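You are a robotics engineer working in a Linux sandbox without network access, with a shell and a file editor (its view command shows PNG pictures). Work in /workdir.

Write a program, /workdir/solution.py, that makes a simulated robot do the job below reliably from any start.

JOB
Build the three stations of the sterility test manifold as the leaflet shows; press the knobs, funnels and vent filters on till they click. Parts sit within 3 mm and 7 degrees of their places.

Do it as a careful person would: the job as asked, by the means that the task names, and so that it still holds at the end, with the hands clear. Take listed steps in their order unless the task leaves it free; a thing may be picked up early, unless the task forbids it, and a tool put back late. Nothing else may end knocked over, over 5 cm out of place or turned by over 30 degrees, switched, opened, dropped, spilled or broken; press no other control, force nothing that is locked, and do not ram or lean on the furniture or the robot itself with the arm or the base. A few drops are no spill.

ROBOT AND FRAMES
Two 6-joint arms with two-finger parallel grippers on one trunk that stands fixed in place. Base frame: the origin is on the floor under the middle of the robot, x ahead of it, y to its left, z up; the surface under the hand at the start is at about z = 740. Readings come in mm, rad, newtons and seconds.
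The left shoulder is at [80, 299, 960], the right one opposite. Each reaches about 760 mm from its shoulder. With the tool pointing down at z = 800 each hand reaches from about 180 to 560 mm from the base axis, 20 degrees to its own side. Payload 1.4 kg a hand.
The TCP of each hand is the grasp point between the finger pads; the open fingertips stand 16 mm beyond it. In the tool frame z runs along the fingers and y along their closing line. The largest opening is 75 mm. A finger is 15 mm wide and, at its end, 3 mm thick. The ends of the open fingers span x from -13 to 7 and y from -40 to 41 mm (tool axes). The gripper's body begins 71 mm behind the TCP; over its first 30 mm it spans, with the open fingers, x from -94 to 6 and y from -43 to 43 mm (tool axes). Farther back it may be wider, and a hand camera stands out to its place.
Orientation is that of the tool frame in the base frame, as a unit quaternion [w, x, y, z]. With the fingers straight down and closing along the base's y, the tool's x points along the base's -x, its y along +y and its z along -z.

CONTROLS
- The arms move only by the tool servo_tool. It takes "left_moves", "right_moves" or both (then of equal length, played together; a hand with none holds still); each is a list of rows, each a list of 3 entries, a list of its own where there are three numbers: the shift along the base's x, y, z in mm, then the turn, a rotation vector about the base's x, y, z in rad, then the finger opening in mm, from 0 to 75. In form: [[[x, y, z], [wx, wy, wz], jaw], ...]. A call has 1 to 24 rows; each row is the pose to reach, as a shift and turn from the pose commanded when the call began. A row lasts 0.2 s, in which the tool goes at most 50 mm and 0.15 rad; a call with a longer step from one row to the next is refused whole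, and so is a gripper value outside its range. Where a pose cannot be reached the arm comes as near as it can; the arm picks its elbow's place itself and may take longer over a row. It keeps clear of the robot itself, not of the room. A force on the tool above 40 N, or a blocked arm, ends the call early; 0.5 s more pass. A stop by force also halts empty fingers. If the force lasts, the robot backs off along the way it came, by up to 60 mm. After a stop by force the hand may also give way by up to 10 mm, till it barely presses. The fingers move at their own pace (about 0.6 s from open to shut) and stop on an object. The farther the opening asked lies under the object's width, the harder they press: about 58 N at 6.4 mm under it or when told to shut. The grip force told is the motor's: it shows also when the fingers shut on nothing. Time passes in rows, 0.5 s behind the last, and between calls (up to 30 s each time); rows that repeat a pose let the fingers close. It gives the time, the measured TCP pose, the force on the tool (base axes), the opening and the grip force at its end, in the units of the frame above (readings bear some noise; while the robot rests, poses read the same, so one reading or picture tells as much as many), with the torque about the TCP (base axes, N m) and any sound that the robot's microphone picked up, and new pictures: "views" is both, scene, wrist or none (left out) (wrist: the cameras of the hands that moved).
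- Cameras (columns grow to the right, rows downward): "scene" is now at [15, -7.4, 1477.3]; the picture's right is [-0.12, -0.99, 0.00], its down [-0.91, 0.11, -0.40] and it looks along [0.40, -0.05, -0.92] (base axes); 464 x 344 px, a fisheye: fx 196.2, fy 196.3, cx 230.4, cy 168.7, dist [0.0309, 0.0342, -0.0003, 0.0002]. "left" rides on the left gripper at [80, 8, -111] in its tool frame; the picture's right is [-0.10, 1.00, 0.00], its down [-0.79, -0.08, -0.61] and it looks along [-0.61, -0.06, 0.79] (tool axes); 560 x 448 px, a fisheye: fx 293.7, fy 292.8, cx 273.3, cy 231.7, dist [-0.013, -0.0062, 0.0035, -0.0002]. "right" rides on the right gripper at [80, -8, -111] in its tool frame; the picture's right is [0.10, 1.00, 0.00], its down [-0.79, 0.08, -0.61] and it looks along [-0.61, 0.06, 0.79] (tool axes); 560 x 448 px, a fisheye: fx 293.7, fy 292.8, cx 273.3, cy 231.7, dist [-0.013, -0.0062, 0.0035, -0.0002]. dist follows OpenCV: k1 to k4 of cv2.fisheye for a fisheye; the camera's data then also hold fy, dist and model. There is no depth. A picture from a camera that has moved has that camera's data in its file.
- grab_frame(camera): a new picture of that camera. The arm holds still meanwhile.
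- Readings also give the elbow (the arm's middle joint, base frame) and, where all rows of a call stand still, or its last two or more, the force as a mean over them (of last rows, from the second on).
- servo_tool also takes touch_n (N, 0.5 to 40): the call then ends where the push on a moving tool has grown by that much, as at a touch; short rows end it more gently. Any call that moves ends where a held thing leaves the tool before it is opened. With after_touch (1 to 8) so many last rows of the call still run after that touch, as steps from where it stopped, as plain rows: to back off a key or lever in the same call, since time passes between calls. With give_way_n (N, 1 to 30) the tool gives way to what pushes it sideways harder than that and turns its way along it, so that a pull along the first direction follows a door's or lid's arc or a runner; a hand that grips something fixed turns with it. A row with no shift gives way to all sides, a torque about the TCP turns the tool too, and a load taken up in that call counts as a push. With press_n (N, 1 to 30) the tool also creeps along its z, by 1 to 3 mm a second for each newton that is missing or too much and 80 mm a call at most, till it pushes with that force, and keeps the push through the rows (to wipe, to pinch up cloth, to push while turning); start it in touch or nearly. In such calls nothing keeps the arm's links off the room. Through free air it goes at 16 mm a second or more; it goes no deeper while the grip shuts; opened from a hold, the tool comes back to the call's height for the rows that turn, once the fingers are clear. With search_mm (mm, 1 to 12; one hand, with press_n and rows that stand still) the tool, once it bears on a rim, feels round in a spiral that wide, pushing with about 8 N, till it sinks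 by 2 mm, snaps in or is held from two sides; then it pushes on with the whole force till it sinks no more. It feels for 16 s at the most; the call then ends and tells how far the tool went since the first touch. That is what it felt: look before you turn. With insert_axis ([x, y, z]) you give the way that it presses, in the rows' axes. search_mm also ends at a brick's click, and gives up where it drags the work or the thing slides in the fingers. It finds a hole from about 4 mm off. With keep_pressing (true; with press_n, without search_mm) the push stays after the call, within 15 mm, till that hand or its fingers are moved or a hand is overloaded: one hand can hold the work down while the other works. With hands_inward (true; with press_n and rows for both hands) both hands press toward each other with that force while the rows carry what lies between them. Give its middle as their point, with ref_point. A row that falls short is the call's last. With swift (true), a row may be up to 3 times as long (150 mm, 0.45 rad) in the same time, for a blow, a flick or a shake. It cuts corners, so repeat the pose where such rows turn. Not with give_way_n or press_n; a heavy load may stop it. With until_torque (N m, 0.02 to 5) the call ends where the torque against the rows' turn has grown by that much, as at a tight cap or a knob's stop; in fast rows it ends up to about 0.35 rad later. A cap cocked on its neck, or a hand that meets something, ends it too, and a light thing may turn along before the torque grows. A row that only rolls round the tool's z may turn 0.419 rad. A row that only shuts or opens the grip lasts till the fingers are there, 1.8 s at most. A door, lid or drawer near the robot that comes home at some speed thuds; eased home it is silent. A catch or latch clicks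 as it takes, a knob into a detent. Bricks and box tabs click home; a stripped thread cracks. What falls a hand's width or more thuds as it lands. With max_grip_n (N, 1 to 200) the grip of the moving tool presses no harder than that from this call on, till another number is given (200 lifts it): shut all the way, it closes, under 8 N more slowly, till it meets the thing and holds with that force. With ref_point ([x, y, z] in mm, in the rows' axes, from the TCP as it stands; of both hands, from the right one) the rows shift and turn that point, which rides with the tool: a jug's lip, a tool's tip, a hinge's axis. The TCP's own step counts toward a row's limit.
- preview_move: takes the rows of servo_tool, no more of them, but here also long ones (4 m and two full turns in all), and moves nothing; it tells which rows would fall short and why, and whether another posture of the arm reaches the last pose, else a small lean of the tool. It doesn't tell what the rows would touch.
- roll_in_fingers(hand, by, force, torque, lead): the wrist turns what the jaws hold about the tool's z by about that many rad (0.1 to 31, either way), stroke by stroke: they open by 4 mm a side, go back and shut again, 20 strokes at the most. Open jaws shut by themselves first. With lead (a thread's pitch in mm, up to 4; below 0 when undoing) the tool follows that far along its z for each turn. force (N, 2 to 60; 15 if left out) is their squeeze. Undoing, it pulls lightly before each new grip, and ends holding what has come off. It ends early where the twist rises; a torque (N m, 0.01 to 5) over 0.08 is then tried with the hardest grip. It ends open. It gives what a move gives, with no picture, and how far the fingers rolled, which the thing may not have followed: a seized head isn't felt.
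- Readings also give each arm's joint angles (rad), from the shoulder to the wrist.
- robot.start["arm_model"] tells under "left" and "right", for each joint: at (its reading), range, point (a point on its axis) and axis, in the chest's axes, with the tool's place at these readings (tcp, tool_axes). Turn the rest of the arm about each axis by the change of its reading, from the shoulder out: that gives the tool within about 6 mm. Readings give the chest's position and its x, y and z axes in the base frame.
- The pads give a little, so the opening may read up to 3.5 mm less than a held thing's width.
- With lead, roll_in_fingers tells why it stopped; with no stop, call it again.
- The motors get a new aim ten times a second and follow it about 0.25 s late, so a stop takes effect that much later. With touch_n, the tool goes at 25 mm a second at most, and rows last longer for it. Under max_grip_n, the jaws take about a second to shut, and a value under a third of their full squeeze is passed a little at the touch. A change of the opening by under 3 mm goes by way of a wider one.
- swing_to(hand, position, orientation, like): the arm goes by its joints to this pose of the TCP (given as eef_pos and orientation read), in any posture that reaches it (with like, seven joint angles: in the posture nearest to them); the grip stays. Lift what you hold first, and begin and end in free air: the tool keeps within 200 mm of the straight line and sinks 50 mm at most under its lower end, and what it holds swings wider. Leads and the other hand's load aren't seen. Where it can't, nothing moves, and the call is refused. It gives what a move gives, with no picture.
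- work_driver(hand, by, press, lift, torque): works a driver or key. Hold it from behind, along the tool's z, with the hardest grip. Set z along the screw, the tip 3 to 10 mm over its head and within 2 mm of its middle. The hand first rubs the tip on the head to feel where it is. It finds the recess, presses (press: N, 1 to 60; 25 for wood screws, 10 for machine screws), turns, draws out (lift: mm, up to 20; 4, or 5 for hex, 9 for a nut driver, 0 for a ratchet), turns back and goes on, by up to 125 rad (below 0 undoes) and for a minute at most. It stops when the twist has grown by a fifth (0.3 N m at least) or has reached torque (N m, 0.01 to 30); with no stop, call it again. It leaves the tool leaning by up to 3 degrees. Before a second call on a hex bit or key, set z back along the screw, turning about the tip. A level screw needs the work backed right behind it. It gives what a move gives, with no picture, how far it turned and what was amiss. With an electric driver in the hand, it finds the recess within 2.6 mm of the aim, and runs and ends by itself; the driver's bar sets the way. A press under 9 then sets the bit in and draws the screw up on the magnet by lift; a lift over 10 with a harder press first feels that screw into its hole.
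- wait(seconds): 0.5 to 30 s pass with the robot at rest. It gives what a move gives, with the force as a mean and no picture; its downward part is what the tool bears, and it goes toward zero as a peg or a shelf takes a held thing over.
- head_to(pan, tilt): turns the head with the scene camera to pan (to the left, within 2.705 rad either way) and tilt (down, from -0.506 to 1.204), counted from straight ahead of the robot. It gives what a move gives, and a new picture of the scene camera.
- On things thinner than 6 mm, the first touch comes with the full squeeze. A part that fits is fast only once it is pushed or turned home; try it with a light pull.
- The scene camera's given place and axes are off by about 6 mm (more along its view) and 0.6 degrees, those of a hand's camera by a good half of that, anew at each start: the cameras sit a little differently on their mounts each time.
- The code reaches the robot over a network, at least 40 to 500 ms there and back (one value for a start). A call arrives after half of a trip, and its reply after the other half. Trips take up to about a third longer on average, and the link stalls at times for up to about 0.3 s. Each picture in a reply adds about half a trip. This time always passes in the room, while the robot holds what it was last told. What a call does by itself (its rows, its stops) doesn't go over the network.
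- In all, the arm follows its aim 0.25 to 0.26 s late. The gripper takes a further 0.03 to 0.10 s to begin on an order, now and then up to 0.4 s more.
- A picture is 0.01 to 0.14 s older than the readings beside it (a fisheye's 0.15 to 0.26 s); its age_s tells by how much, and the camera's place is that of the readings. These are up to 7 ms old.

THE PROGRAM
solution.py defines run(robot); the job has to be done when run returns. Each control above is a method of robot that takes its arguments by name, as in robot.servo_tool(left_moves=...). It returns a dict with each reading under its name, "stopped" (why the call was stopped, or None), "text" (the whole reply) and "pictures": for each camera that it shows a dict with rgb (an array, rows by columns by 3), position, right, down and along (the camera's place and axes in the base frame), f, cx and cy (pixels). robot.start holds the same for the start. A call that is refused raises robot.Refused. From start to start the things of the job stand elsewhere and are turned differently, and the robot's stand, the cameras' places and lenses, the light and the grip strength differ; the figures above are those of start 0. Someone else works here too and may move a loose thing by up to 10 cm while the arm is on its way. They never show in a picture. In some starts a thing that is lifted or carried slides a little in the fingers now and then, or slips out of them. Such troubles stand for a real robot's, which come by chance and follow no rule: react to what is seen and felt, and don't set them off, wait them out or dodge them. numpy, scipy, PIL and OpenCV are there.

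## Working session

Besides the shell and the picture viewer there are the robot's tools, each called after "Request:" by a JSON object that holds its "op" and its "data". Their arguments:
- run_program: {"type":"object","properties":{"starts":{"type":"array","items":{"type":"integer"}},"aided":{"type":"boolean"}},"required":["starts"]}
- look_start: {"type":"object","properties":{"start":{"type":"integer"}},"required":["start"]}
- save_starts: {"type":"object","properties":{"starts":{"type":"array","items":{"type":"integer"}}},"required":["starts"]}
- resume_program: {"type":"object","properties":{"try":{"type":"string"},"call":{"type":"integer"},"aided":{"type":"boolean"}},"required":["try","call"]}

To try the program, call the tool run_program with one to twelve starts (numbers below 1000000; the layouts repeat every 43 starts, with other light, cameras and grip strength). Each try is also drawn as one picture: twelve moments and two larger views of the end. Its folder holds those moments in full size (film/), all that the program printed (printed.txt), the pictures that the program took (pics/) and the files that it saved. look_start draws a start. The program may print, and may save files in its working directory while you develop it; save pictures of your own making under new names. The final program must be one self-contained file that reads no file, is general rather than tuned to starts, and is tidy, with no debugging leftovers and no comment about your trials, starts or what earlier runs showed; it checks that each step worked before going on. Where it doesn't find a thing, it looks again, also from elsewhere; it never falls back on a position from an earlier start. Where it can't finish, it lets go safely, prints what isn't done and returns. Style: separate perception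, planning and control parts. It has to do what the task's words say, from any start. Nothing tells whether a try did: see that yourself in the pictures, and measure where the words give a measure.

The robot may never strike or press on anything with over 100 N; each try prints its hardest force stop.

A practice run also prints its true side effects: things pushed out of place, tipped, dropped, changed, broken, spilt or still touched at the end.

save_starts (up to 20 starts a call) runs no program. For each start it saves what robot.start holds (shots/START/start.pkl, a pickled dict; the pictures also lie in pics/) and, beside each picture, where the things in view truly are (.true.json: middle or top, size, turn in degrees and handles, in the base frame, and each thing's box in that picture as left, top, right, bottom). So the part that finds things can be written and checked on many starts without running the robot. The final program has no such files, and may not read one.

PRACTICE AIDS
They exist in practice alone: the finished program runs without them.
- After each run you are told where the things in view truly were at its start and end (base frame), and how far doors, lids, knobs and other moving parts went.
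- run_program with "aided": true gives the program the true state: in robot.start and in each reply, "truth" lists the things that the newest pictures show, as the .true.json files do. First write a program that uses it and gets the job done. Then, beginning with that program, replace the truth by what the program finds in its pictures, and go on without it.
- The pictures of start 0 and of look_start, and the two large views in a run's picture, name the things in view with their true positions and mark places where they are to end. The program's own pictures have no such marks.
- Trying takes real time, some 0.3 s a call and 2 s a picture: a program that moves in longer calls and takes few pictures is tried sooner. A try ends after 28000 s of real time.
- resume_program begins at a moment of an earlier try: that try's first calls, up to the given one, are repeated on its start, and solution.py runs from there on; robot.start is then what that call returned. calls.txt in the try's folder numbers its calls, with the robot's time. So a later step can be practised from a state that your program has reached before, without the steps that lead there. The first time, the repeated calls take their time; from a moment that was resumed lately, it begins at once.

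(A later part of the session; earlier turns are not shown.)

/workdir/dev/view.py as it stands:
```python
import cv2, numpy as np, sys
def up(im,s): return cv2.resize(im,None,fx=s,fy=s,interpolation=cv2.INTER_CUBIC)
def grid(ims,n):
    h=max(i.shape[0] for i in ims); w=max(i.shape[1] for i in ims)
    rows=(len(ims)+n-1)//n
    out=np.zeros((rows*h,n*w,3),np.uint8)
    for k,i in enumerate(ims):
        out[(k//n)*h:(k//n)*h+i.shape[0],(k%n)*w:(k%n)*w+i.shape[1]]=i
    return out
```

View /workdir/v/a.png

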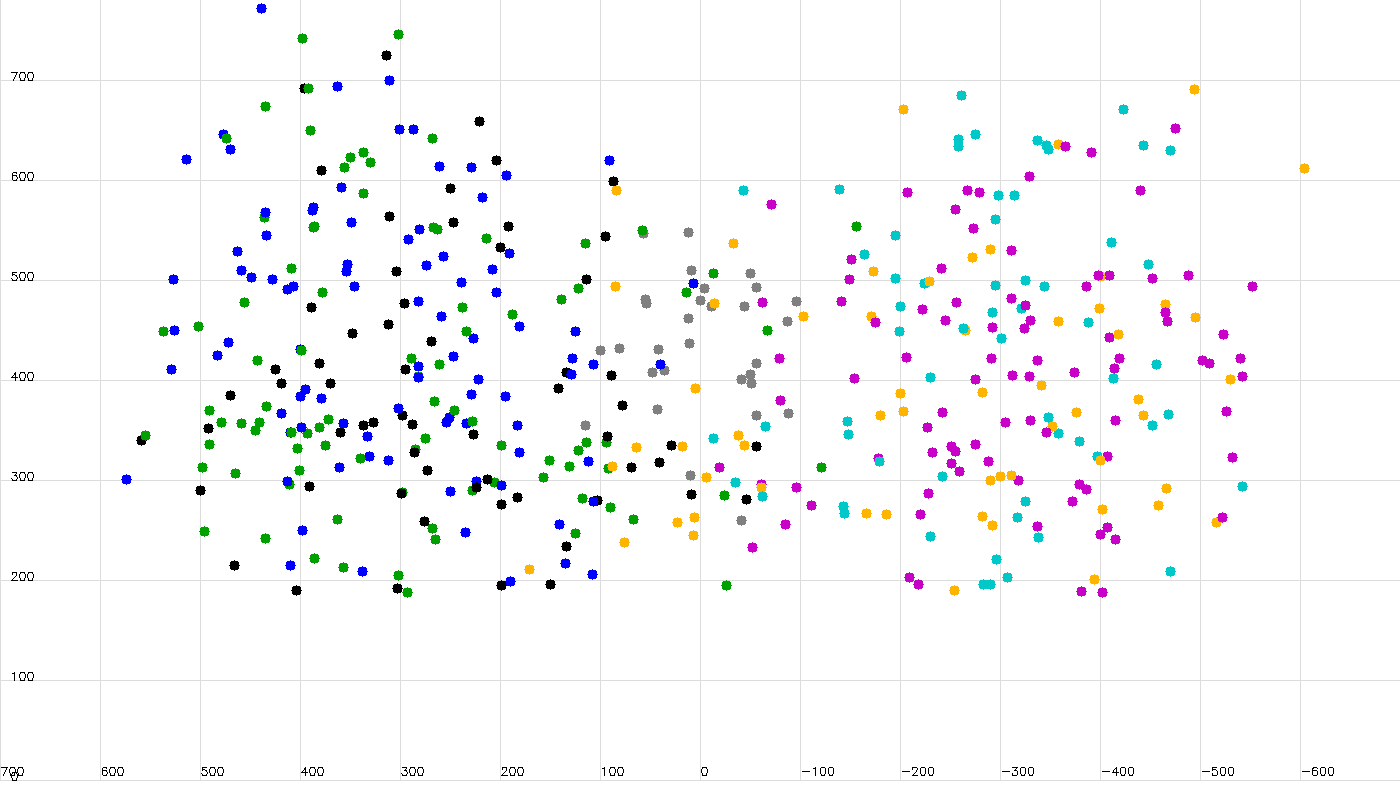

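```bash
cd /workdir/dev; cat > k0.py <<'E'
import pickle, numpy as np
from scipy.spatial.transform import Rotation as Rot
np.set_printoptions(precision=3,suppress=True)
for s in (0,1,17):
  d=pickle.load(open(f'/workdir/shots/{s}/start.pkl','rb'))
  print(d['chest position'],d['chest axes'])
  for h in ('left','right'):
    m=d['arm_model'][h]
    q=np.array([0,0,0,np.pi/2,np.pi/2,np.pi/2,0])
    R=np.eye(3);p=np.zeros(3)
    pts=[]
    for i in range(7):
        a=np.array(m['axis'][i]);c=np.array(m['point'][i])
        pts.append(np.r_[R@c+p,R@a])
        Ri=Rot.from_rotvec(a*(q[i]-m['at'][i])).as_matrix()
        p=R@(c-Ri@c)+p;R=R@Ri
    if s==0: print(np.array(pts))
    print(s,h,R@np.array(m['tcp'])+p,(R@np.array(m['tool_axes']).T).ravel())
    P=d['pictures'][h]
    o=d[h+'_orientation'];Rt=Rot.from_quat([*o[1:],o[0]]).as_matrix()
    print('  cam',Rt.T@(P['position']-d[h+'_eef_pos']),Rt.T@P['right'],Rt.T@P['along'],P['f'],P['fy'],P['cx'],P['cy'],P['dist'])
E
python3 k0.py
```

```text
[0.1, -0.0, 960.1] [[1.0, 0.0, 0.0], [0.0, 1.0, 0.0], [0.0, 0.0, 1.0]]
[[ 60.    300.    -40.9     0.      0.     -1.   ]
 [ 80.012 299.946   0.      0.      1.      0.   ]
 [ 80.012 299.946   0.      0.      0.      0.   ]
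 [ 79.974 299.945 264.022   0.      1.     -0.   ]
 [325.022 299.979 323.958   0.      1.     -0.   ]
 [364.508 299.951 249.993   1.     -0.     -0.   ]
 [325.017 299.994 214.658   0.     -0.      1.   ]]
0 left [281.034 300.013  83.719] [-1.  0. -0.  0.  1.  0.  0.  0. -1.]
  cam [  79.884    8.16  -111.2  ] [-0.099  0.995 -0.   ] [-0.609 -0.06   0.791] 293.7 292.8 273.3 231.7 [-0.013 -0.006  0.004 -0.   ]
[[  60.    -300.     -40.9      0.       0.       1.   ]
 [  79.986 -299.979    0.      -0.       1.       0.   ]
 [  79.986 -299.979    0.       0.       0.       0.   ]
 [  79.994 -299.973  264.047   -0.       1.      -0.   ]
 [ 325.    -299.936  324.008   -0.       1.      -0.   ]
 [ 364.476 -299.994  249.963   -1.      -0.       0.   ]
 [ 325.032 -300.02   214.704   -0.      -0.      -1.   ]]
0 right [ 280.995 -300.04    83.736] [-1.  0. -0.  0.  1. -0.  0. -0. -1.]
  cam [  80.754   -8.098 -111.129] [ 0.098  0.995 -0.   ] [-0.61  0.06  0.79] 293.7 292.8 273.3 231.7 [-0.013 -0.006  0.004 -0.   ]
[0.0, 0.0, 960.1] [[1.0, 0.0, 0.0], [0.0, 1.0, 0.0], [0.0, 0.0, 1.0]]
1 left [281.043 300.002  83.744] [-1.  0.  0.  0.  1.  0. -0.  0. -1.]
  cam [  80.469    8.277 -111.236] [-0.098  0.995  0.   ] [-0.608 -0.06   0.792] 293.7 292.8 273.3 231.7 [-0.013 -0.006  0.004 -0.   ]
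1 right [ 281.002 -299.987   83.743] [-1.  0.  0.  0.  1.  0. -0.  0. -1.]
  cam [  80.339   -8.094 -111.273] [0.096 0.995 0.001] [-0.609  0.059  0.791] 293.7 292.8 273.3 231.7 [-0.013 -0.006  0.004 -0.   ]
[0.0, 0.1, 960.2] [[1.0, 0.0, 0.0], [0.0, 1.0, 0.0], [0.0, 0.0, 1.0]]
17 left [281.015 299.938  83.733] [-1.  0. -0.  0.  1. -0.  0. -0. -1.]
  cam [  81.106    8.452 -110.405] [-0.097  0.995  0.   ] [-0.609 -0.059  0.791] 293.7 292.8 273.3 231.7 [-0.013 -0.006  0.004 -0.   ]
17 right [ 281.051 -299.962   83.677] [-1. -0. -0. -0.  1.  0.  0.  0. -1.]
  cam [  80.31    -8.247 -111.412] [ 0.097  0.995 -0.001] [-0.609  0.06   0.791] 293.7 292.8 273.3 231.7 [-0.013 -0.006  0.004 -0.   ]
```

```bash
cd /workdir/dev; cat > kin.py <<'E'
import numpy as np
from scipy.spatial.transform import Rotation
SIDE={'left':1.0,'right':-1.0}
UP=np.array([0,0,1.])
def rot(v): return Rotation.from_rotvec(v).as_matrix()
def rotvec(R): return Rotation.from_matrix(R).as_rotvec()
def unit(v): v=np.asarray(v,float); return v/np.linalg.norm(v)
def pose(R,p):
    T=np.eye(4);T[:3,:3]=R;T[:3,3]=p;return T
def inv(T): return pose(T[:3,:3].T,-T[:3,:3].T@T[:3,3])
DOWN=np.diag([-1.,1,-1])
LIM=np.array([[-2.58,2.58],[-1.536,2.059],[0.035,3.054],[-1.536,1.536],[0.035,3.107],[-2.059,2.059]])
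def ik(hand,T):
    s=SIDE[hand]
    x,z=T[:3,0],T[:3,2]
    w=T[:3,3]-166.3*z-44*x-np.array([60,300*s,960.])
    yaw=np.arctan2(w[1],w[0])
    Y=rot([0,0,-yaw]);w=Y@w;R=Y@T[:3,:3];z=R[:,2]
    pitch=np.arctan2(z[0],z[2])%(2*np.pi)
    swing=np.arcsin(np.clip(z[1],-1,1))
    r,h=w[0]-74*np.sin(pitch)-20,w[2]-74*np.cos(pitch)
    L1,L2=264.,np.hypot(245,60)
    c=(r*r+h*h-L1*L1-L2*L2)/(2*L1*L2)
    if abs(c)>1: return None
    b=np.arccos(c)
    q2=np.arctan2(r,h)-np.arctan2(L2*np.sin(b),L1+L2*c)
    q3=b+np.arctan2(60,245)
    R0=rot([0,pitch-np.pi,0])@rot([swing,0,0])@DOWN
    M=R0.T@R
    roll=np.arctan2(M[1,0],M[0,0])
    return np.array([-s*yaw,q2,q3,pitch-q2-q3,np.pi/2+s*swing,-s*roll])
def fk(hand,q):
    s=SIDE[hand]
    T=pose(rot([0,0,-s*q[0]]),[60,300*s,960])@pose(rot([0,q[1],0]),[20,0,0])@pose(rot([0,q[2],0]),[0,0,264])@pose(rot([0,q[3],0]),[-60,0,245])
    return T@pose(rot([-s*(q[4]-np.pi/2),0,0]),[0,0,74])@pose(rot([0,0,-s*q[5]]),[0,0,0])@pose(np.eye(3),[44,0,166.3])
def read_pose(d,h):
    o=d[h+'_orientation'];return pose(Rotation.from_quat([*o[1:],o[0]]).as_matrix(),d[h+'_eef_pos'])
def ok(hand,T,m=0.03):
    q=ik(hand,T)
    return q is not None and (q>LIM[:,0]+m).all() and (q<LIM[:,1]-m).all() and q[2]>0.24+0.25
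if __name__=='__main__':
    import pickle
    np.set_printoptions(precision=3,suppress=True,linewidth=200)
    d=pickle.load(open('/workdir/shots/17/start.pkl','rb'))
    for h in SIDE:
        T=read_pose(d,h);q=ik(h,T);print(q,d[h+'_joint angles'],np.abs(fk(h,q)-T).max())
        q=np.array([.3,.5,1.2,.4,1.0,.7]);print(ik(h,fk(h,q)))
    for z in (760,810,860,910,960):
      for roll in (0,60,90,115):
        out=[]
        for tilt in (-30,-20,-10,0,10,20,30,40,50,60,70,80):
            rs=[r for r in range(50,900,5) if ok('left',pose(rot([0,-np.radians(tilt),0])@DOWN@rot([0,0,np.radians(roll)]),[60+r,300,z]))]
            out.append(f'{tilt}:{min(rs)}-{max(rs)}' if rs else f'{tilt}:-')
        print(z,roll,' '.join(out))
E
python3 kin.py
```

```text
[-0.79   0.064  1.564  1.503  1.585 -0.788] [-0.791, 0.065, 0.0, 1.564, 1.503, 1.585, -0.787] 5.684341886080802e-14
[0.3 0.5 1.2 0.4 1.  0.7]
[0.792 0.352 1.342 1.45  1.576 0.788] [0.791, 0.353, 0.0, 1.342, 1.45, 1.576, 0.789] 2.2737367544323206e-13
[0.3 0.5 1.2 0.4 1.  0.7]
760 0 -30:50-350 -20:50-400 -10:50-445 0:60-485 10:100-525 20:145-570 30:190-610 40:235-650 50:270-685 60:320-715 70:420-735 80:510-745
760 60 -30:50-365 -20:50-420 -10:50-465 0:75-505 10:120-545 20:165-590 30:210-630 40:245-665 50:60-700 60:80-720 70:95-735 80:105-745
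760 90 -30:50-380 -20:50-435 -10:55-485 0:95-525 10:140-570 20:185-610 30:225-650 40:50-680 50:65-710 60:80-730 70:95-740 80:100-740
760 115 -30:50-390 -20:50-455 -10:75-505 0:115-545 10:160-585 20:205-630 30:245-665 40:65-695 50:80-720 60:95-735 70:105-740 80:110-735
810 0 -30:50-330 -20:50-385 -10:50-435 0:50-480 10:50-520 20:80-560 30:150-605 40:210-645 50:265-685 60:300-715 70:360-740 80:470-755
810 60 -30:50-340 -20:50-400 -10:50-455 0:50-500 10:50-540 20:110-585 30:175-625 40:235-665 50:60-700 60:80-725 70:95-745 80:105-755
810 90 -30:50-355 -20:50-415 -10:50-475 0:50-520 10:70-560 20:145-605 30:205-645 40:50-680 50:65-710 60:80-735 70:95-750 80:100-755
810 115 -30:50-365 -20:50-430 -10:50-495 0:50-540 10:105-580 20:175-625 30:230-660 40:65-695 50:80-725 60:95-745 70:105-755 80:110-750
860 0 -30:50-295 -20:50-355 -10:50-415 0:50-465 10:50-505 20:50-550 30:65-595 40:115-640 50:205-680 60:280-715 70:325-740 80:405-760
860 60 -30:50-305 -20:50-370 -10:50-435 0:50-485 10:50-530 20:50-570 30:50-615 40:50-655 50:60-695 60:80-725 70:95-745 80:105-760
860 90 -30:50-310 -20:50-385 -10:50-450 0:50-510 10:50-550 20:50-595 30:50-635 40:50-675 50:65-710 60:80-735 70:95-755 80:100-760
860 115 -30:50-320 -20:50-395 -10:50-470 0:50-525 10:50-570 20:50-615 30:50-655 40:65-690 50:80-725 60:95-745 70:105-760 80:110-765
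910 0 -30:50-240 -20:50-310 -10:50-380 0:50-440 10:50-490 20:50-535 30:50-580 40:85-625 50:135-665 60:180-705 70:290-735 80:335-760
910 60 -30:50-240 -20:50-320 -10:50-395 0:50-460 10:50-510 20:50-555 30:70-600 40:90-645 50:110-685 60:125-720 70:130-745 80:105-760
910 90 -30:50-235 -20:50-330 -10:50-415 0:50-485 10:50-535 20:60-580 30:80-625 40:100-665 50:110-700 60:80-730 70:95-755 80:100-765
910 115 -30:65-225 -20:55-335 -10:50-430 0:50-505 10:60-555 20:75-600 30:95-640 40:110-680 50:80-715 60:95-745 70:105-760 80:110-770
960 0 -30:- -20:75-215 -10:60-315 0:50-400 10:50-465 20:50-510 30:50-555 40:75-605 50:100-650 60:155-690 70:200-725 80:290-750
960 60 -30:- -20:125-200 -10:80-330 0:65-420 10:60-485 20:65-535 30:80-580 40:100-625 50:120-670 60:135-705 70:150-735 80:160-755
960 90 -30:- -20:- -10:105-345 0:85-440 10:75-510 20:80-555 30:95-605 40:115-650 50:130-690 60:145-720 70:150-745 80:155-765
960 115 -30:- -20:- -10:130-355 0:105-460 10:95-530 20:100-580 30:110-625 40:125-665 50:140-705 60:150-735 70:155-755 80:110-770
```

```bash
cd /workdir/dev; cat > ctl0.py <<'E'
import numpy as np, pickle, os, time
from kin import *
def tool_R(heading,tilt): return rot([0,0,np.radians(heading)])@rot([0,-np.radians(tilt),0])@DOWN
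class Rig:
    def __init__(s,robot):
        s.r=robot; s.last=robot.start
        s.cmd={h:read_pose(robot.start,h) for h in SIDE}
        s.jaw={h:75. for h in SIDE}
        s.log=[('start',robot.start)]
    def move(s,h,T,jaw=None,step=40,turn=0.12,hold=0,**kw):
        if jaw is not None: s.jaw[h]=jaw
        while True:
            C=s.cmd[h]; d=T[:3,3]-C[:3,3]; w=rotvec(T[:3,:3]@C[:3,:3].T)
            n=max(1,int(np.ceil(max(np.linalg.norm(d)/step,np.linalg.norm(w)/turn))))
            m=min(n,24-hold)
            rows=[[list(map(float,d*k/n)),list(map(float,w*k/n)),float(s.jaw[h])] for k in range(1,m+1)]
            rows+=[rows[-1]]*hold
            s.last=s.r.servo_tool(**{h+'_moves':rows},**kw)
            s.cmd[h]=pose(rot(w*m/n)@C[:3,:3],C[:3,3]+d*m/n)
            M=read_pose(s.last,h)
            print(h,'t',s.last['t'],'cmd',s.cmd[h][:3,3].round(1),'err',(M[:3,3]-s.cmd[h][:3,3]).round(1),np.degrees(rotvec(M[:3,:3]@s.cmd[h][:3,:3].T)).round(1),'F',s.last[h+'_ft_force'],'w',s.last[h+'_grip_width'],s.last['stopped'])
            s.log.append(('move',dict(s.last,cmd=s.cmd[h],hand=h)))
            if m==n or s.last['stopped']: return s.last
    def snap(s,c,tag=''):
        r=s.r.grab_frame(camera=c)
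        s.log.append(('snap',dict(s.last,**{k:v for k,v in r.items()},tag=tag)))
        return r
    def save(s): pickle.dump(s.log,open('log.pkl','wb'))
E
cat > ../solution.py <<'E'
import sys,os; sys.path.insert(0,'/workdir/dev')
from ctl0 import *
def run(robot):
    print(os.getcwd(),os.cpu_count())
    g=Rig(robot)
    try:
        r=g.move('left',pose(tool_R(-10,20),[590,90,880])); print(r['text']); print(r.keys())
        r=g.snap('left'); print(r['text']); print(r.keys())
        g.move('left',pose(tool_R(-5,25),[640,130,900])); g.snap('left')
        g.move('left',pose(tool_R(-10,30),[620,0,900])); g.snap('left')
        g.move('left',pose(tool_R(-10,30),[600,60,830])); g.snap('left')
        g.move('left',pose(tool_R(-10,30),[590,-30,830])); g.snap('left')
        g.move('left',pose(tool_R(0,0),[380,130,900])); g.snap('left')
        g.move('right',pose(tool_R(70,45),[380,-50,960])); g.snap('right'); g.snap('scene')
    finally: g.save()
E
python3 - <<'E'
import pickle, numpy as np, cv2
d=pickle.load(open('/workdir/shots/0/start.pkl','rb'));P=d['pictures']['scene']
K=np.array([[P['f'],0,P['cx']],[0,P['fy'],P['cy']],[0,0,1]])
for u in [(169,123),(257,116),(158,60),(257,52)]:
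    x=cv2.fisheye.undistortPoints(np.array([[u]],float),K,P['dist'])[0,0]
    r=P['right']*x[0]+P['down']*x[1]+P['along']
    print([ (P['position']+r*(z-P['position'][2])/r[2]).round() for z in (740,1000)])
E
```

```text
[array([610., 218., 740.]), array([ 400.,  139., 1000.])]
[array([ 595., -207.,  740.]), array([ 390., -136., 1000.])]
[array([1164.,  330.,  740.]), array([ 759.,  211., 1000.])]
[array([1140., -319.,  740.]), array([ 743., -209., 1000.])]
```

Request:
{"op": "run_program", "data": {"starts": [0], "aided": true}}

```text
start 0: the program ran to its end; ended at 14 s after 15 calls; force stops 0; side effects: none; picture: runs/004_start0/film.png
truly, at the start (base frame, mm): filter manifold middle [462.0, 12.0, 766.0], turned 81.0 degrees; filter base middle [289.0, 250.0, 764.0], turned 24.0 degrees; membrane disc middle [330.0, 122.0, 747.0], turned -177.0 degrees; funnel lid middle [256.0, -85.0, 752.0], turned 94.0 degrees; filter base middle [250.0, 398.0, 758.0], turned -163.0 degrees; membrane disc middle [551.0, 263.0, 750.0], turned -40.0 degrees; funnel lid middle [588.0, -279.0, 752.0], turned 76.0 degrees; filter base middle [527.0, 191.0, 765.0], turned -84.0 degrees; membrane disc middle [587.0, 337.0, 747.0], turned 16.0 degrees; funnel lid middle [328.0, -232.0, 758.0], turned -134.0 degrees; valve knob middle [355.0, 337.0, 761.0], turned -54.0 degrees; filter funnel middle [402.0, -413.0, 778.0], turned 78.0 degrees; vent filter middle [271.0, -402.0, 752.0], turned -69.0 degrees; valve knob middle [334.0, -56.0, 755.0], turned -35.0 degrees; filter funnel middle [472.0, -321.0, 780.0], turned 95.0 degrees; vent filter middle [245.0, 7.0, 752.0], turned -57.0 degrees
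truly, at the end (base frame, mm): filter manifold middle [462.0, 12.0, 766.0], turned 81.0 degrees; filter base middle [289.0, 250.0, 764.0], turned 24.0 degrees; membrane disc middle [330.0, 122.0, 747.0], turned -177.0 degrees; funnel lid middle [256.0, -85.0, 752.0], turned 94.0 degrees; filter base middle [250.0, 398.0, 758.0], turned -163.0 degrees; membrane disc middle [551.0, 263.0, 750.0], turned -40.0 degrees; funnel lid middle [588.0, -279.0, 752.0], turned 76.0 degrees; filter base middle [527.0, 191.0, 765.0], turned -84.0 degrees; membrane disc middle [587.0, 337.0, 747.0], turned 16.0 degrees; funnel lid middle [328.0, -232.0, 758.0], turned -134.0 degrees; valve knob middle [355.0, 337.0, 761.0], turned -54.0 degrees; filter funnel middle [402.0, -413.0, 778.0], turned 78.0 degrees; valve knob middle [334.0, -56.0, 755.0], turned -35.0 degrees; filter funnel middle [472.0, -321.0, 780.0], turned 95.0 degrees; vent filter middle [245.0, 7.0, 752.0], turned -57.0 degrees; valve knob middle [426.0, 376.0, 761.0], turned -177.0 degrees
/workdir/runs/004_start0 2
left t 2.4 cmd [590.  90. 880.] err [-23.7  19.9  19. ] [-0.6  0.8  1. ] F [-4.7, 2.8, 0.2] w 75.0 None
t: 2.4
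left_eef_pos: [566.3, 109.9, 899.0]
left_orientation: [0.167, 0.076, 0.983, -0.019]
left_ft_force: [-4.7, 2.8, 0.2]
left_torque: [-0.04, -0.04, -0.02]
left_grip_width: 75.0
left_finger_force: 0.0
left_joint angles: [0.36, 1.171, 0.0, 0.328, 1.312, 1.627, 0.197]
left_elbow: [306.0, 206.9, 1063.0]
left hand out of reach, approached as far as the arm can: row 9 (row 9: the arm can't take that pose from this posture; short by 36.0 mm and 0.035 rad)
right_eef_pos: [298.3, -399.7, 991.5]
right_orientation: [-0.003, 0.001, 1.0, -0.006]
right_ft_force: [0.4, 0.2, 0.5]
right_torque: [-0.02, -0.01, -0.02]
right_grip_width: 75.0
right_finger_force: 0.2
right_joint angles: [-0.332, 0.105, 0.0, 1.67, 1.368, 1.585, -0.332]
right_elbow: [105.1, -316.0, 1223.0]
left joints allow a turn about the tool's z of: [2.269, -0.175]
chest position: [0.1, -0.0, 960.1]
chest axes: [[1.0, 0.0, 0.0], [0.0, 1.0, 0.0], [0.0, 0.0, 1.0]]
head pan, tilt: [-0.12, 1.157]
dict_keys(['stopped', 'text', 't', 'left_eef_pos', 'left_orientation', 'left_ft_force', 'left_torque', 'left_grip_width', 'left_finger_force', 'left_joint angles', 'left_elbow', 'left hand out of reach, approached as far as the arm can', 'right_eef_pos', 'right_orientation', 'right_ft_force', 'right_torque', 'right_grip_width', 'right_finger_force', 'right_joint angles', 'right_elbow', "left joints allow a turn about the tool's z of", 'chest position', 'chest axes', 'head pan, tilt', 'truth', 'pictures'])
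taken
dict_keys(['stopped', 'text', 'taken', 'truth', 'pictures'])
left t 3.4 cmd [640. 130. 900.] err [-78.6 -14.5 -16. ] [ 1.2  8.2 -3.6] F [-3.5, 0.6, -1.8] w 75.0 None
left t 4.7 cmd [620.   0. 900.] err [-60.1  83.6  -7.2] [ 1.6 10.1 -0.1] F [1.8, -0.3, 0.3] w 75.0 None
left t 6.2 cmd [600.  60. 830.] err [-63.8  83.3 -14.3] [ 2.2 11.2  0.3] F [9.3, -4.0, -0.6] w 75.0 None
left t 7.6 cmd [590. -30. 830.] err [-62.8  82.4  -7.4] [ 1.5 10.1  0. ] F [-9.7, 5.8, -0.5] w 75.0 None
left t 10.0 cmd [380. 130. 900.] err [-61.7  81.8  -9.6] [ 0.3 10.3  0.2] F [2.0, -1.2, -0.9] w 75.0 None
right t 13.2 cmd [380. -50. 960.] err [-4.  -2.4 -2. ] [-0.2  0.4 -0.4] F [1.6, 0.1, 1.7] w 75.0 None
```

```bash
cd /workdir; ls runs/004_start0 runs/004_start0/*/; cat runs/004_start0/calls.txt | cut -c1-200; cd dev; python3 -c "
from view import *
import glob
fs=sorted(glob.glob('../runs/004_start0/pics/*.png'));print(fs)
cv2.imwrite('../v/a.png',grid([cv2.imread(f) for f in fs[-9:]],3))
"
```

```text
runs/004_start0:
calls.txt
film
film.png
log.pkl
pics
printed.txt
solution.py

runs/004_start0/film/:
00_0s.png
01_0s.png
02_6s.png
03_6s.png
04_6s.png
05_13s.png
06_13s.png
07_14s.png
08_14s.png
09_14s.png
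10_14s.png
11_14s.png

runs/004_start0/pics/:
000_left.json
000_left.png
000_right.json
000_right.png
000_scene.json
000_scene.png
002_left.json
002_left.png
004_left.json
004_left.png
006_left.json
006_left.png
009_left.json
009_left.png
011_left.json
011_left.png
013_left.json
013_left.png
016_right.json
016_right.png
017_scene.json
017_scene.png
1 2.4 s servo_tool
2 2.5 s grab_frame
3 3.4 s servo_tool
4 3.6 s grab_frame
5 4.7 s servo_tool
6 4.8 s grab_frame
7 6.2 s servo_tool
8 6.3 s grab_frame
9 7.6 s servo_tool
10 7.8 s grab_frame
11 10.0 s servo_tool
12 10.1 s grab_frame
13 13.2 s servo_tool
14 13.4 s grab_frame
15 13.6 s grab_frame
['../runs/004_start0/pics/000_left.png', '../runs/004_start0/pics/000_right.png', '../runs/004_start0/pics/000_scene.png', '../runs/004_start0/pics/002_left.png', '../runs/004_start0/pics/004_left.png', '../runs/004_start0/pics/006_left.png', '../runs/004_start0/pics/009_left.png', '../runs/004_start0/pics/011_left.png', '../runs/004_start0/pics/013_left.png', '../runs/004_start0/pics/016_right.png', '../runs/004_start0/pics/017_scene.png']
```

View /workdir/v/a.png

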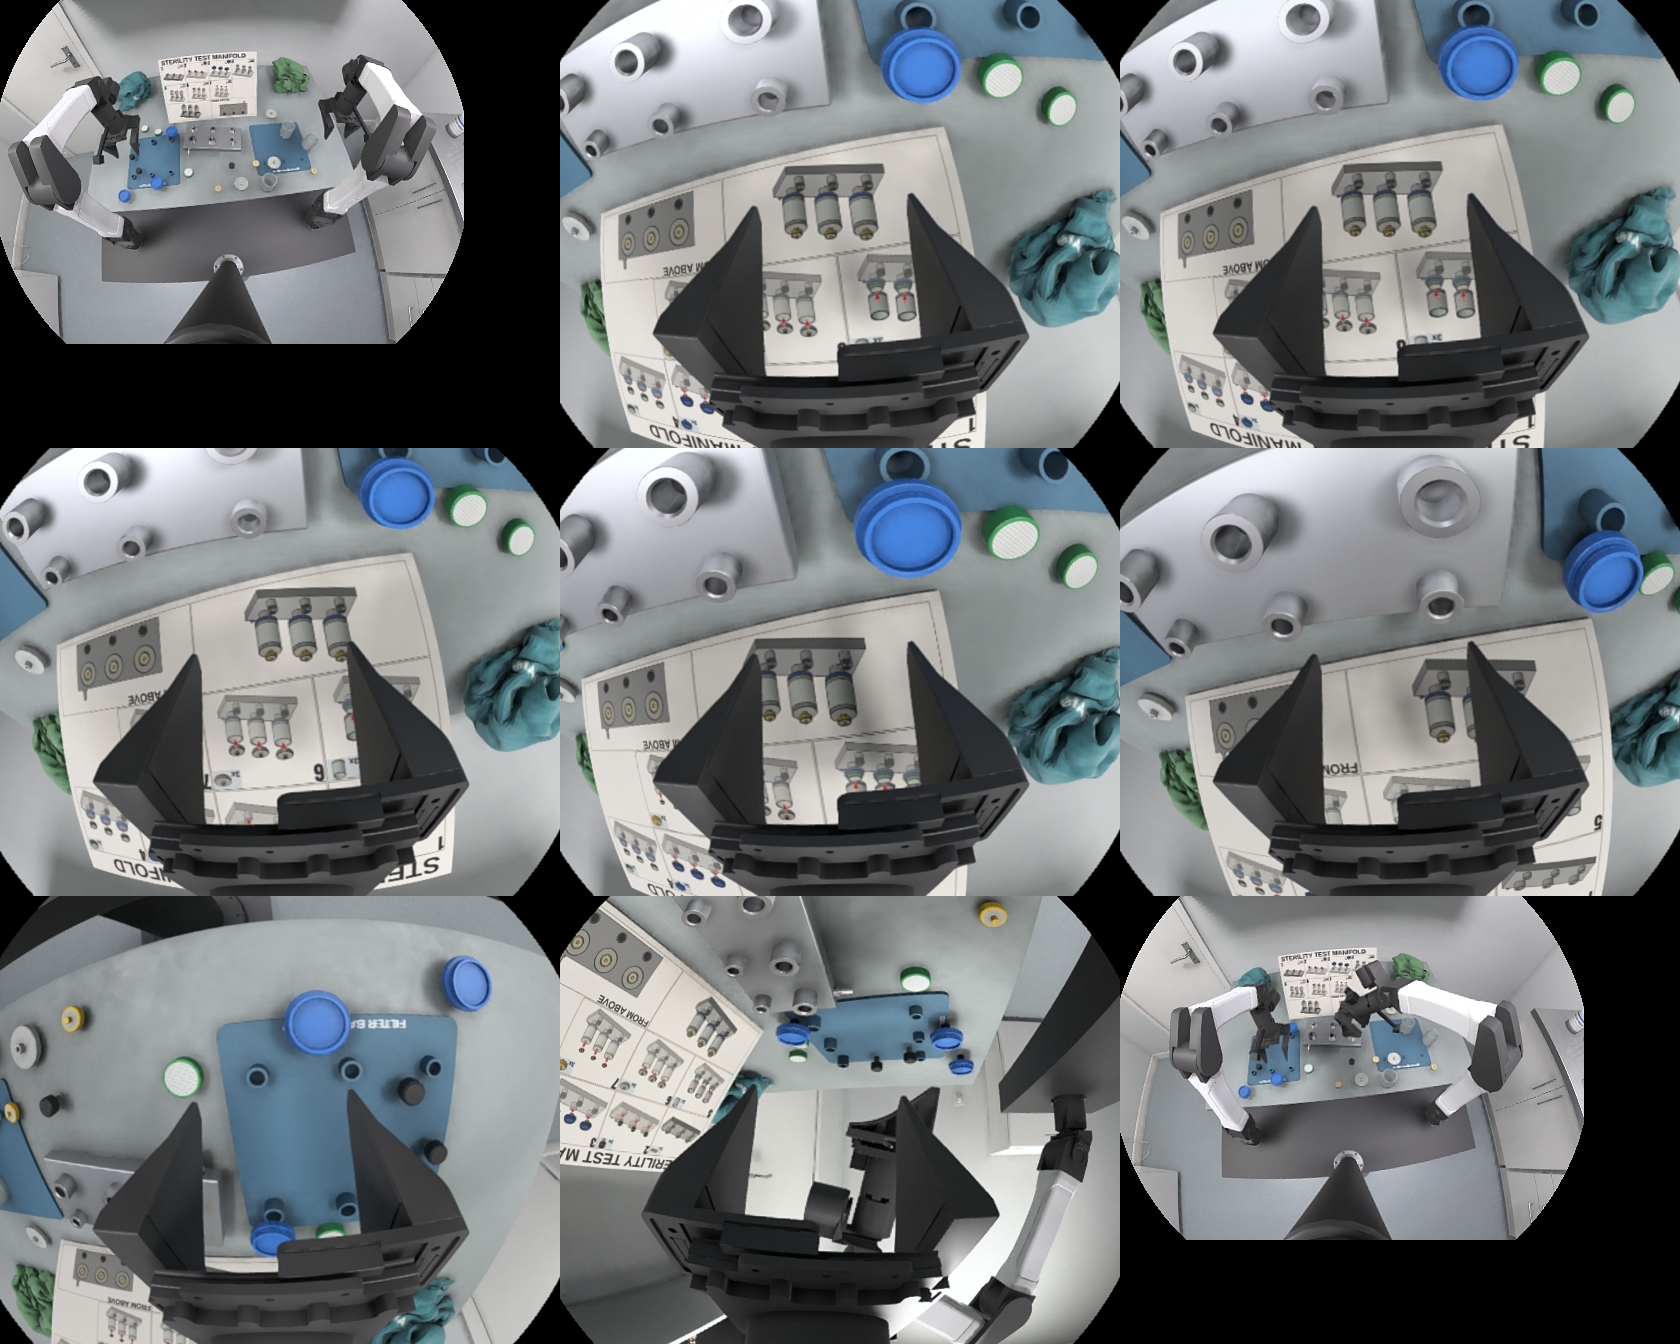

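View /workdir/runs/004_start0/film.png

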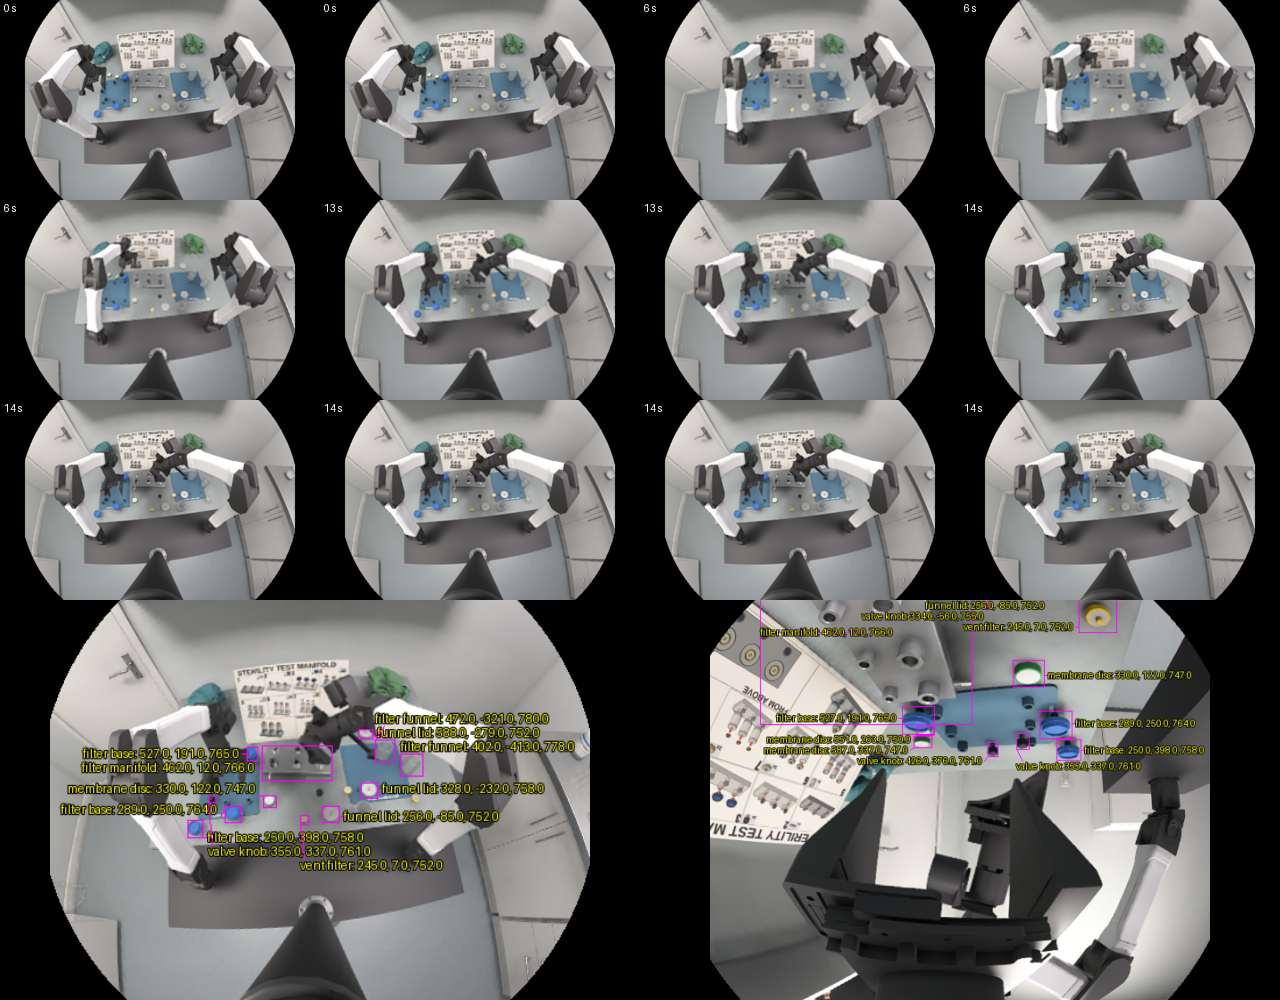

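```bash
cd /workdir/dev; cat >> ctl0.py <<'E'
    def go(s,h,heading,tilt,p,**kw):
        T=pose(tool_R(heading,tilt),p); C=s.cmd[h]; w=rotvec(T[:3,:3]@C[:3,:3].T)
        for f in np.linspace(0.05,1,20):
            if not ok(h,pose(rot(w*f)@C[:3,:3],C[:3,3]*(1-f)+T[:3,3]*f),0.0):
                print('UNREACH',h,heading,tilt,p,f); return False
        s.move(h,T,**kw); return True
E
cat > ../solution.py <<'E'
import sys,os; sys.path.insert(0,'/workdir/dev')
from ctl0 import *
L=[(0,30,[450,250,1000],0),(-5,55,[700,170,1020],1),(-8,55,[680,70,1020],1),(-5,50,[660,150,950],1),(-8,50,[660,60,950],1),
 (-30,20,[500,30,940],1),(-30,25,[500,0,880],1),(-30,30,[470,10,840],1),(0,25,[470,10,860],1),(-70,25,[470,10,860],1),(-100,10,[430,40,880],1),(20,20,[450,40,860],1),(-30,45,[470,10,860],1),(-30,0,[420,50,860],1),
 (-30,30,[330,130,860],0),(-30,35,[325,126,800],1),(-30,35,[325,126,860],0),(-10,30,[289,250,860],1),(-10,48,[250,257,810],1),(-10,30,[289,250,860],0),(30,30,[355,337,860],1),(30,50,[340,328,800],1),(0,10,[380,280,900],1),(0,10,[380,150,900],0)]
R=[(5,30,[450,-250,1000],0),(8,55,[680,-70,1020],1),(5,55,[700,-170,1020],1),(8,50,[660,-60,950],1),
 (30,20,[500,-10,940],1),(30,25,[500,10,880],1),(30,30,[470,10,840],1),(0,25,[470,10,860],1),(70,25,[470,10,860],1),(100,10,[430,-20,880],1),(-20,20,[450,-20,860],1),(30,45,[470,10,860],1),(30,0,[420,-30,860],1),
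 (10,30,[330,-232,880],1),(10,35,[328,-232,810],1),(10,55,[310,-235,810],1),(10,30,[330,-232,880],0),(20,30,[460,-325,870],1),(20,50,[420,-340,860],1),(-20,30,[280,-400,870],0),(-20,30,[275,-402,810],1),(-20,45,[275,-402,800],1),(0,30,[330,-300,900],0),(80,50,[380,-50,1000],1),(80,50,[320,-30,1030],1)]
def run(robot):
    g=Rig(robot)
    try:
        for h,S in (('left',L),('right',R)):
            for hd,t,p,sn in S:
                if h=='right' and hd==80: g.go('left',0,0,[380,150,880])
                if g.go(h,hd,t,p,hold=1) and sn: g.snap(h)
            if h=='left': g.go('left',0,10,[330,350,950])
        g.snap('scene')
    finally: g.save()
E
```

```text
(no output)
```

Request:
{"op": "run_program", "data": {"starts": [0], "aided": true}}

```text
start 0: the program ran to its end; ended at 94 s after 79 calls; force stops 0; side effects: none; picture: runs/005_start0/film.png
truly, at the start (base frame, mm): filter manifold middle [462.0, 12.0, 766.0], turned 81.0 degrees; filter base middle [289.0, 250.0, 764.0], turned 24.0 degrees; membrane disc middle [330.0, 122.0, 747.0], turned -177.0 degrees; funnel lid middle [256.0, -85.0, 752.0], turned 94.0 degrees; filter base middle [250.0, 398.0, 758.0], turned -163.0 degrees; membrane disc middle [551.0, 263.0, 750.0], turned -40.0 degrees; funnel lid middle [588.0, -279.0, 752.0], turned 76.0 degrees; filter base middle [527.0, 191.0, 765.0], turned -84.0 degrees; membrane disc middle [587.0, 337.0, 747.0], turned 16.0 degrees; funnel lid middle [328.0, -232.0, 758.0], turned -134.0 degrees; valve knob middle [355.0, 337.0, 761.0], turned -54.0 degrees; filter funnel middle [402.0, -413.0, 778.0], turned 78.0 degrees; vent filter middle [271.0, -402.0, 752.0], turned -69.0 degrees; valve knob middle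 [334.0, -56.0, 755.0], turned -35.0 degrees; filter funnel middle [472.0, -321.0, 780.0], turned 95.0 degrees; vent filter middle [245.0, 7.0, 752.0], turned -57.0 degrees
truly, at the end (base frame, mm): filter manifold middle [462.0, 12.0, 766.0], turned 81.0 degrees; filter base middle [289.0, 250.0, 764.0], turned 24.0 degrees; membrane disc middle [330.0, 122.0, 747.0], turned -177.0 degrees; funnel lid middle [256.0, -85.0, 752.0], turned 94.0 degrees; filter base middle [250.0, 398.0, 758.0], turned -163.0 degrees; membrane disc middle [551.0, 263.0, 750.0], turned -40.0 degrees; funnel lid middle [588.0, -279.0, 752.0], turned 76.0 degrees; filter base middle [527.0, 191.0, 765.0], turned -84.0 degrees; membrane disc middle [587.0, 337.0, 747.0], turned 16.0 degrees; funnel lid middle [328.0, -232.0, 758.0], turned -134.0 degrees; valve knob middle [355.0, 337.0, 761.0], turned -54.0 degrees; filter funnel middle [402.0, -413.0, 778.0], turned 78.0 degrees; valve knob middle [334.0, -56.0, 755.0], turned -35.0 degrees; filter funnel middle [472.0, -321.0, 780.0], turned 95.0 degrees; vent filter middle [245.0, 7.0, 752.0], turned -57.0 degrees; valve knob middle [426.0, 376.0, 761.0], turned -177.0 degrees
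0. ] F [-3.2, -0.9, -0.1] w 75.0 None
UNREACH right 8 55 [680, -70, 1020] 0.9
UNREACH right 5 55 [700, -170, 1020] 1.0
right t 50.2 cmd [660. -60. 950.] err [-0.5 -1.   3.4] [ 0.2 -0.3  0.2] F [-5.3, -2.0, -1.4] w 75.0 None
UNREACH right 30 20 [500, -10, 940] 0.85
right t 52.3 cmd [500.  10. 880.] err [ 0.9 -1.5  1.5] [-0.  -0.6 -0.2] F [2.4, 1.4, 0.9] w 75.0 None
right t 53.7 cmd [470.  10. 840.] err [ 0.2 -0.7 -2.8] [-0.3  0.3  0. ] F [2.5, 2.7, -0.7] w 75.0 None
right t 55.8 cmd [470.  10. 860.] err [ 0.6 -0.8  2.7] [ 0.1 -0.3 -0.1] F [-1.4, -2.3, -0.9] w 75.0 None
right t 59.0 cmd [470.  10. 860.] err [0.4 0.7 2.5] [ 0.3 -0.5 -0. ] F [4.3, 3.9, 0.9] w 75.0 None
right t 61.0 cmd [430. -20. 880.] err [ 0.4 -0.9 -3.7] [ 0.2  0.3 -0.4] F [2.1, 2.1, -0.1] w 75.0 None
right t 65.7 cmd [450. -20. 860.] err [-0.1  2.3  1.3] [ 0.3 -0.2  0.2] F [-2.1, -2.1, -0.2] w 75.0 None
right t 68.5 cmd [470.  10. 860.] err [-1.1  0.2 -4.2] [-0.4  0.5 -0.3] F [2.0, 1.9, -0.3] w 75.0 None
right t 71.1 cmd [420. -30. 860.] err [0.3 0.4 2. ] [-0.1 -0.5  0. ] F [8.6, 5.3, 1.3] w 75.0 None
right t 73.3 cmd [ 330. -232.  880.] err [-0.7  0.   1. ] [-0.2  0.2 -0.2] F [3.6, 2.0, 1.8] w 75.0 None
right t 74.8 cmd [ 328. -232.  810.] err [2.1 0.9 4.2] [ 0.4 -0.5 -0. ] F [-0.4, 0.2, 2.8] w 75.0 None
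UNREACH right 10 55 [310, -235, 810] 0.9
right t 76.3 cmd [ 330. -232.  880.] err [-2.4 -0.3 -1. ] [-0.2  0.3 -0.1] F [-1.8, -0.3, -1.2] w 75.0 None
right t 78.1 cmd [ 460. -325.  870.] err [-1.1 -0.8  1.3] [-0.4 -0.2 -0.2] F [-4.8, 1.1, -0.4] w 75.0 None
right t 79.8 cmd [ 420. -340.  860.] err [-0.2 -0.4 -1.5] [-0.1  0.3 -0.1] F [2.1, 0.5, -1.0] w 75.0 None
right t 82.2 cmd [ 280. -400.  870.] err [ 0.   1.7 -2.1] [0.  0.1 0.4] F [5.8, -0.9, 0.8] w 75.0 None
right t 83.5 cmd [ 275. -402.  810.] err [ 1.3 -1.3  4.4] [-0.4 -0.3 -0. ] F [0.2, 0.5, 2.0] w 75.0 None
right t 84.5 cmd [ 275. -402.  800.] err [ 1.3 -1.3 14.4] [ 4.7 13.8 -0.1] F [0.0, 1.4, 1.5] w 75.0 None
right t 86.4 cmd [ 330. -300.  900.] err [-1.2 -2.5 14.1] [ 0.  14.9 -0.1] F [-1.9, -0.2, -1.1] w 75.0 None
left t 88.2 cmd [380. 150. 880.] err [-0.1  3.5  0. ] [ 0.1 -0.2 -0.1] F [-8.6, 2.8, -0.9] w 75.0 None
right t 91.5 cmd [ 380.  -50. 1000.] err [ 0.6 -2.6 12.1] [-14.7   2.2  -0.8] F [-1.7, -1.6, -1.2] w 75.0 None
left t 92.6 cmd [380. 150. 880.] err [-0.2  2.3  0.5] [-0.  -0.2 -0.3] F [-1.9, 1.7, -0.3] w 75.0 None
right t 93.8 cmd [ 320.  -30. 1030.] err [ 1.7  1.3 10.8] [-14.5   2.4   0.1] F [3.0, 1.9, 2.3] w 75.0 None
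```

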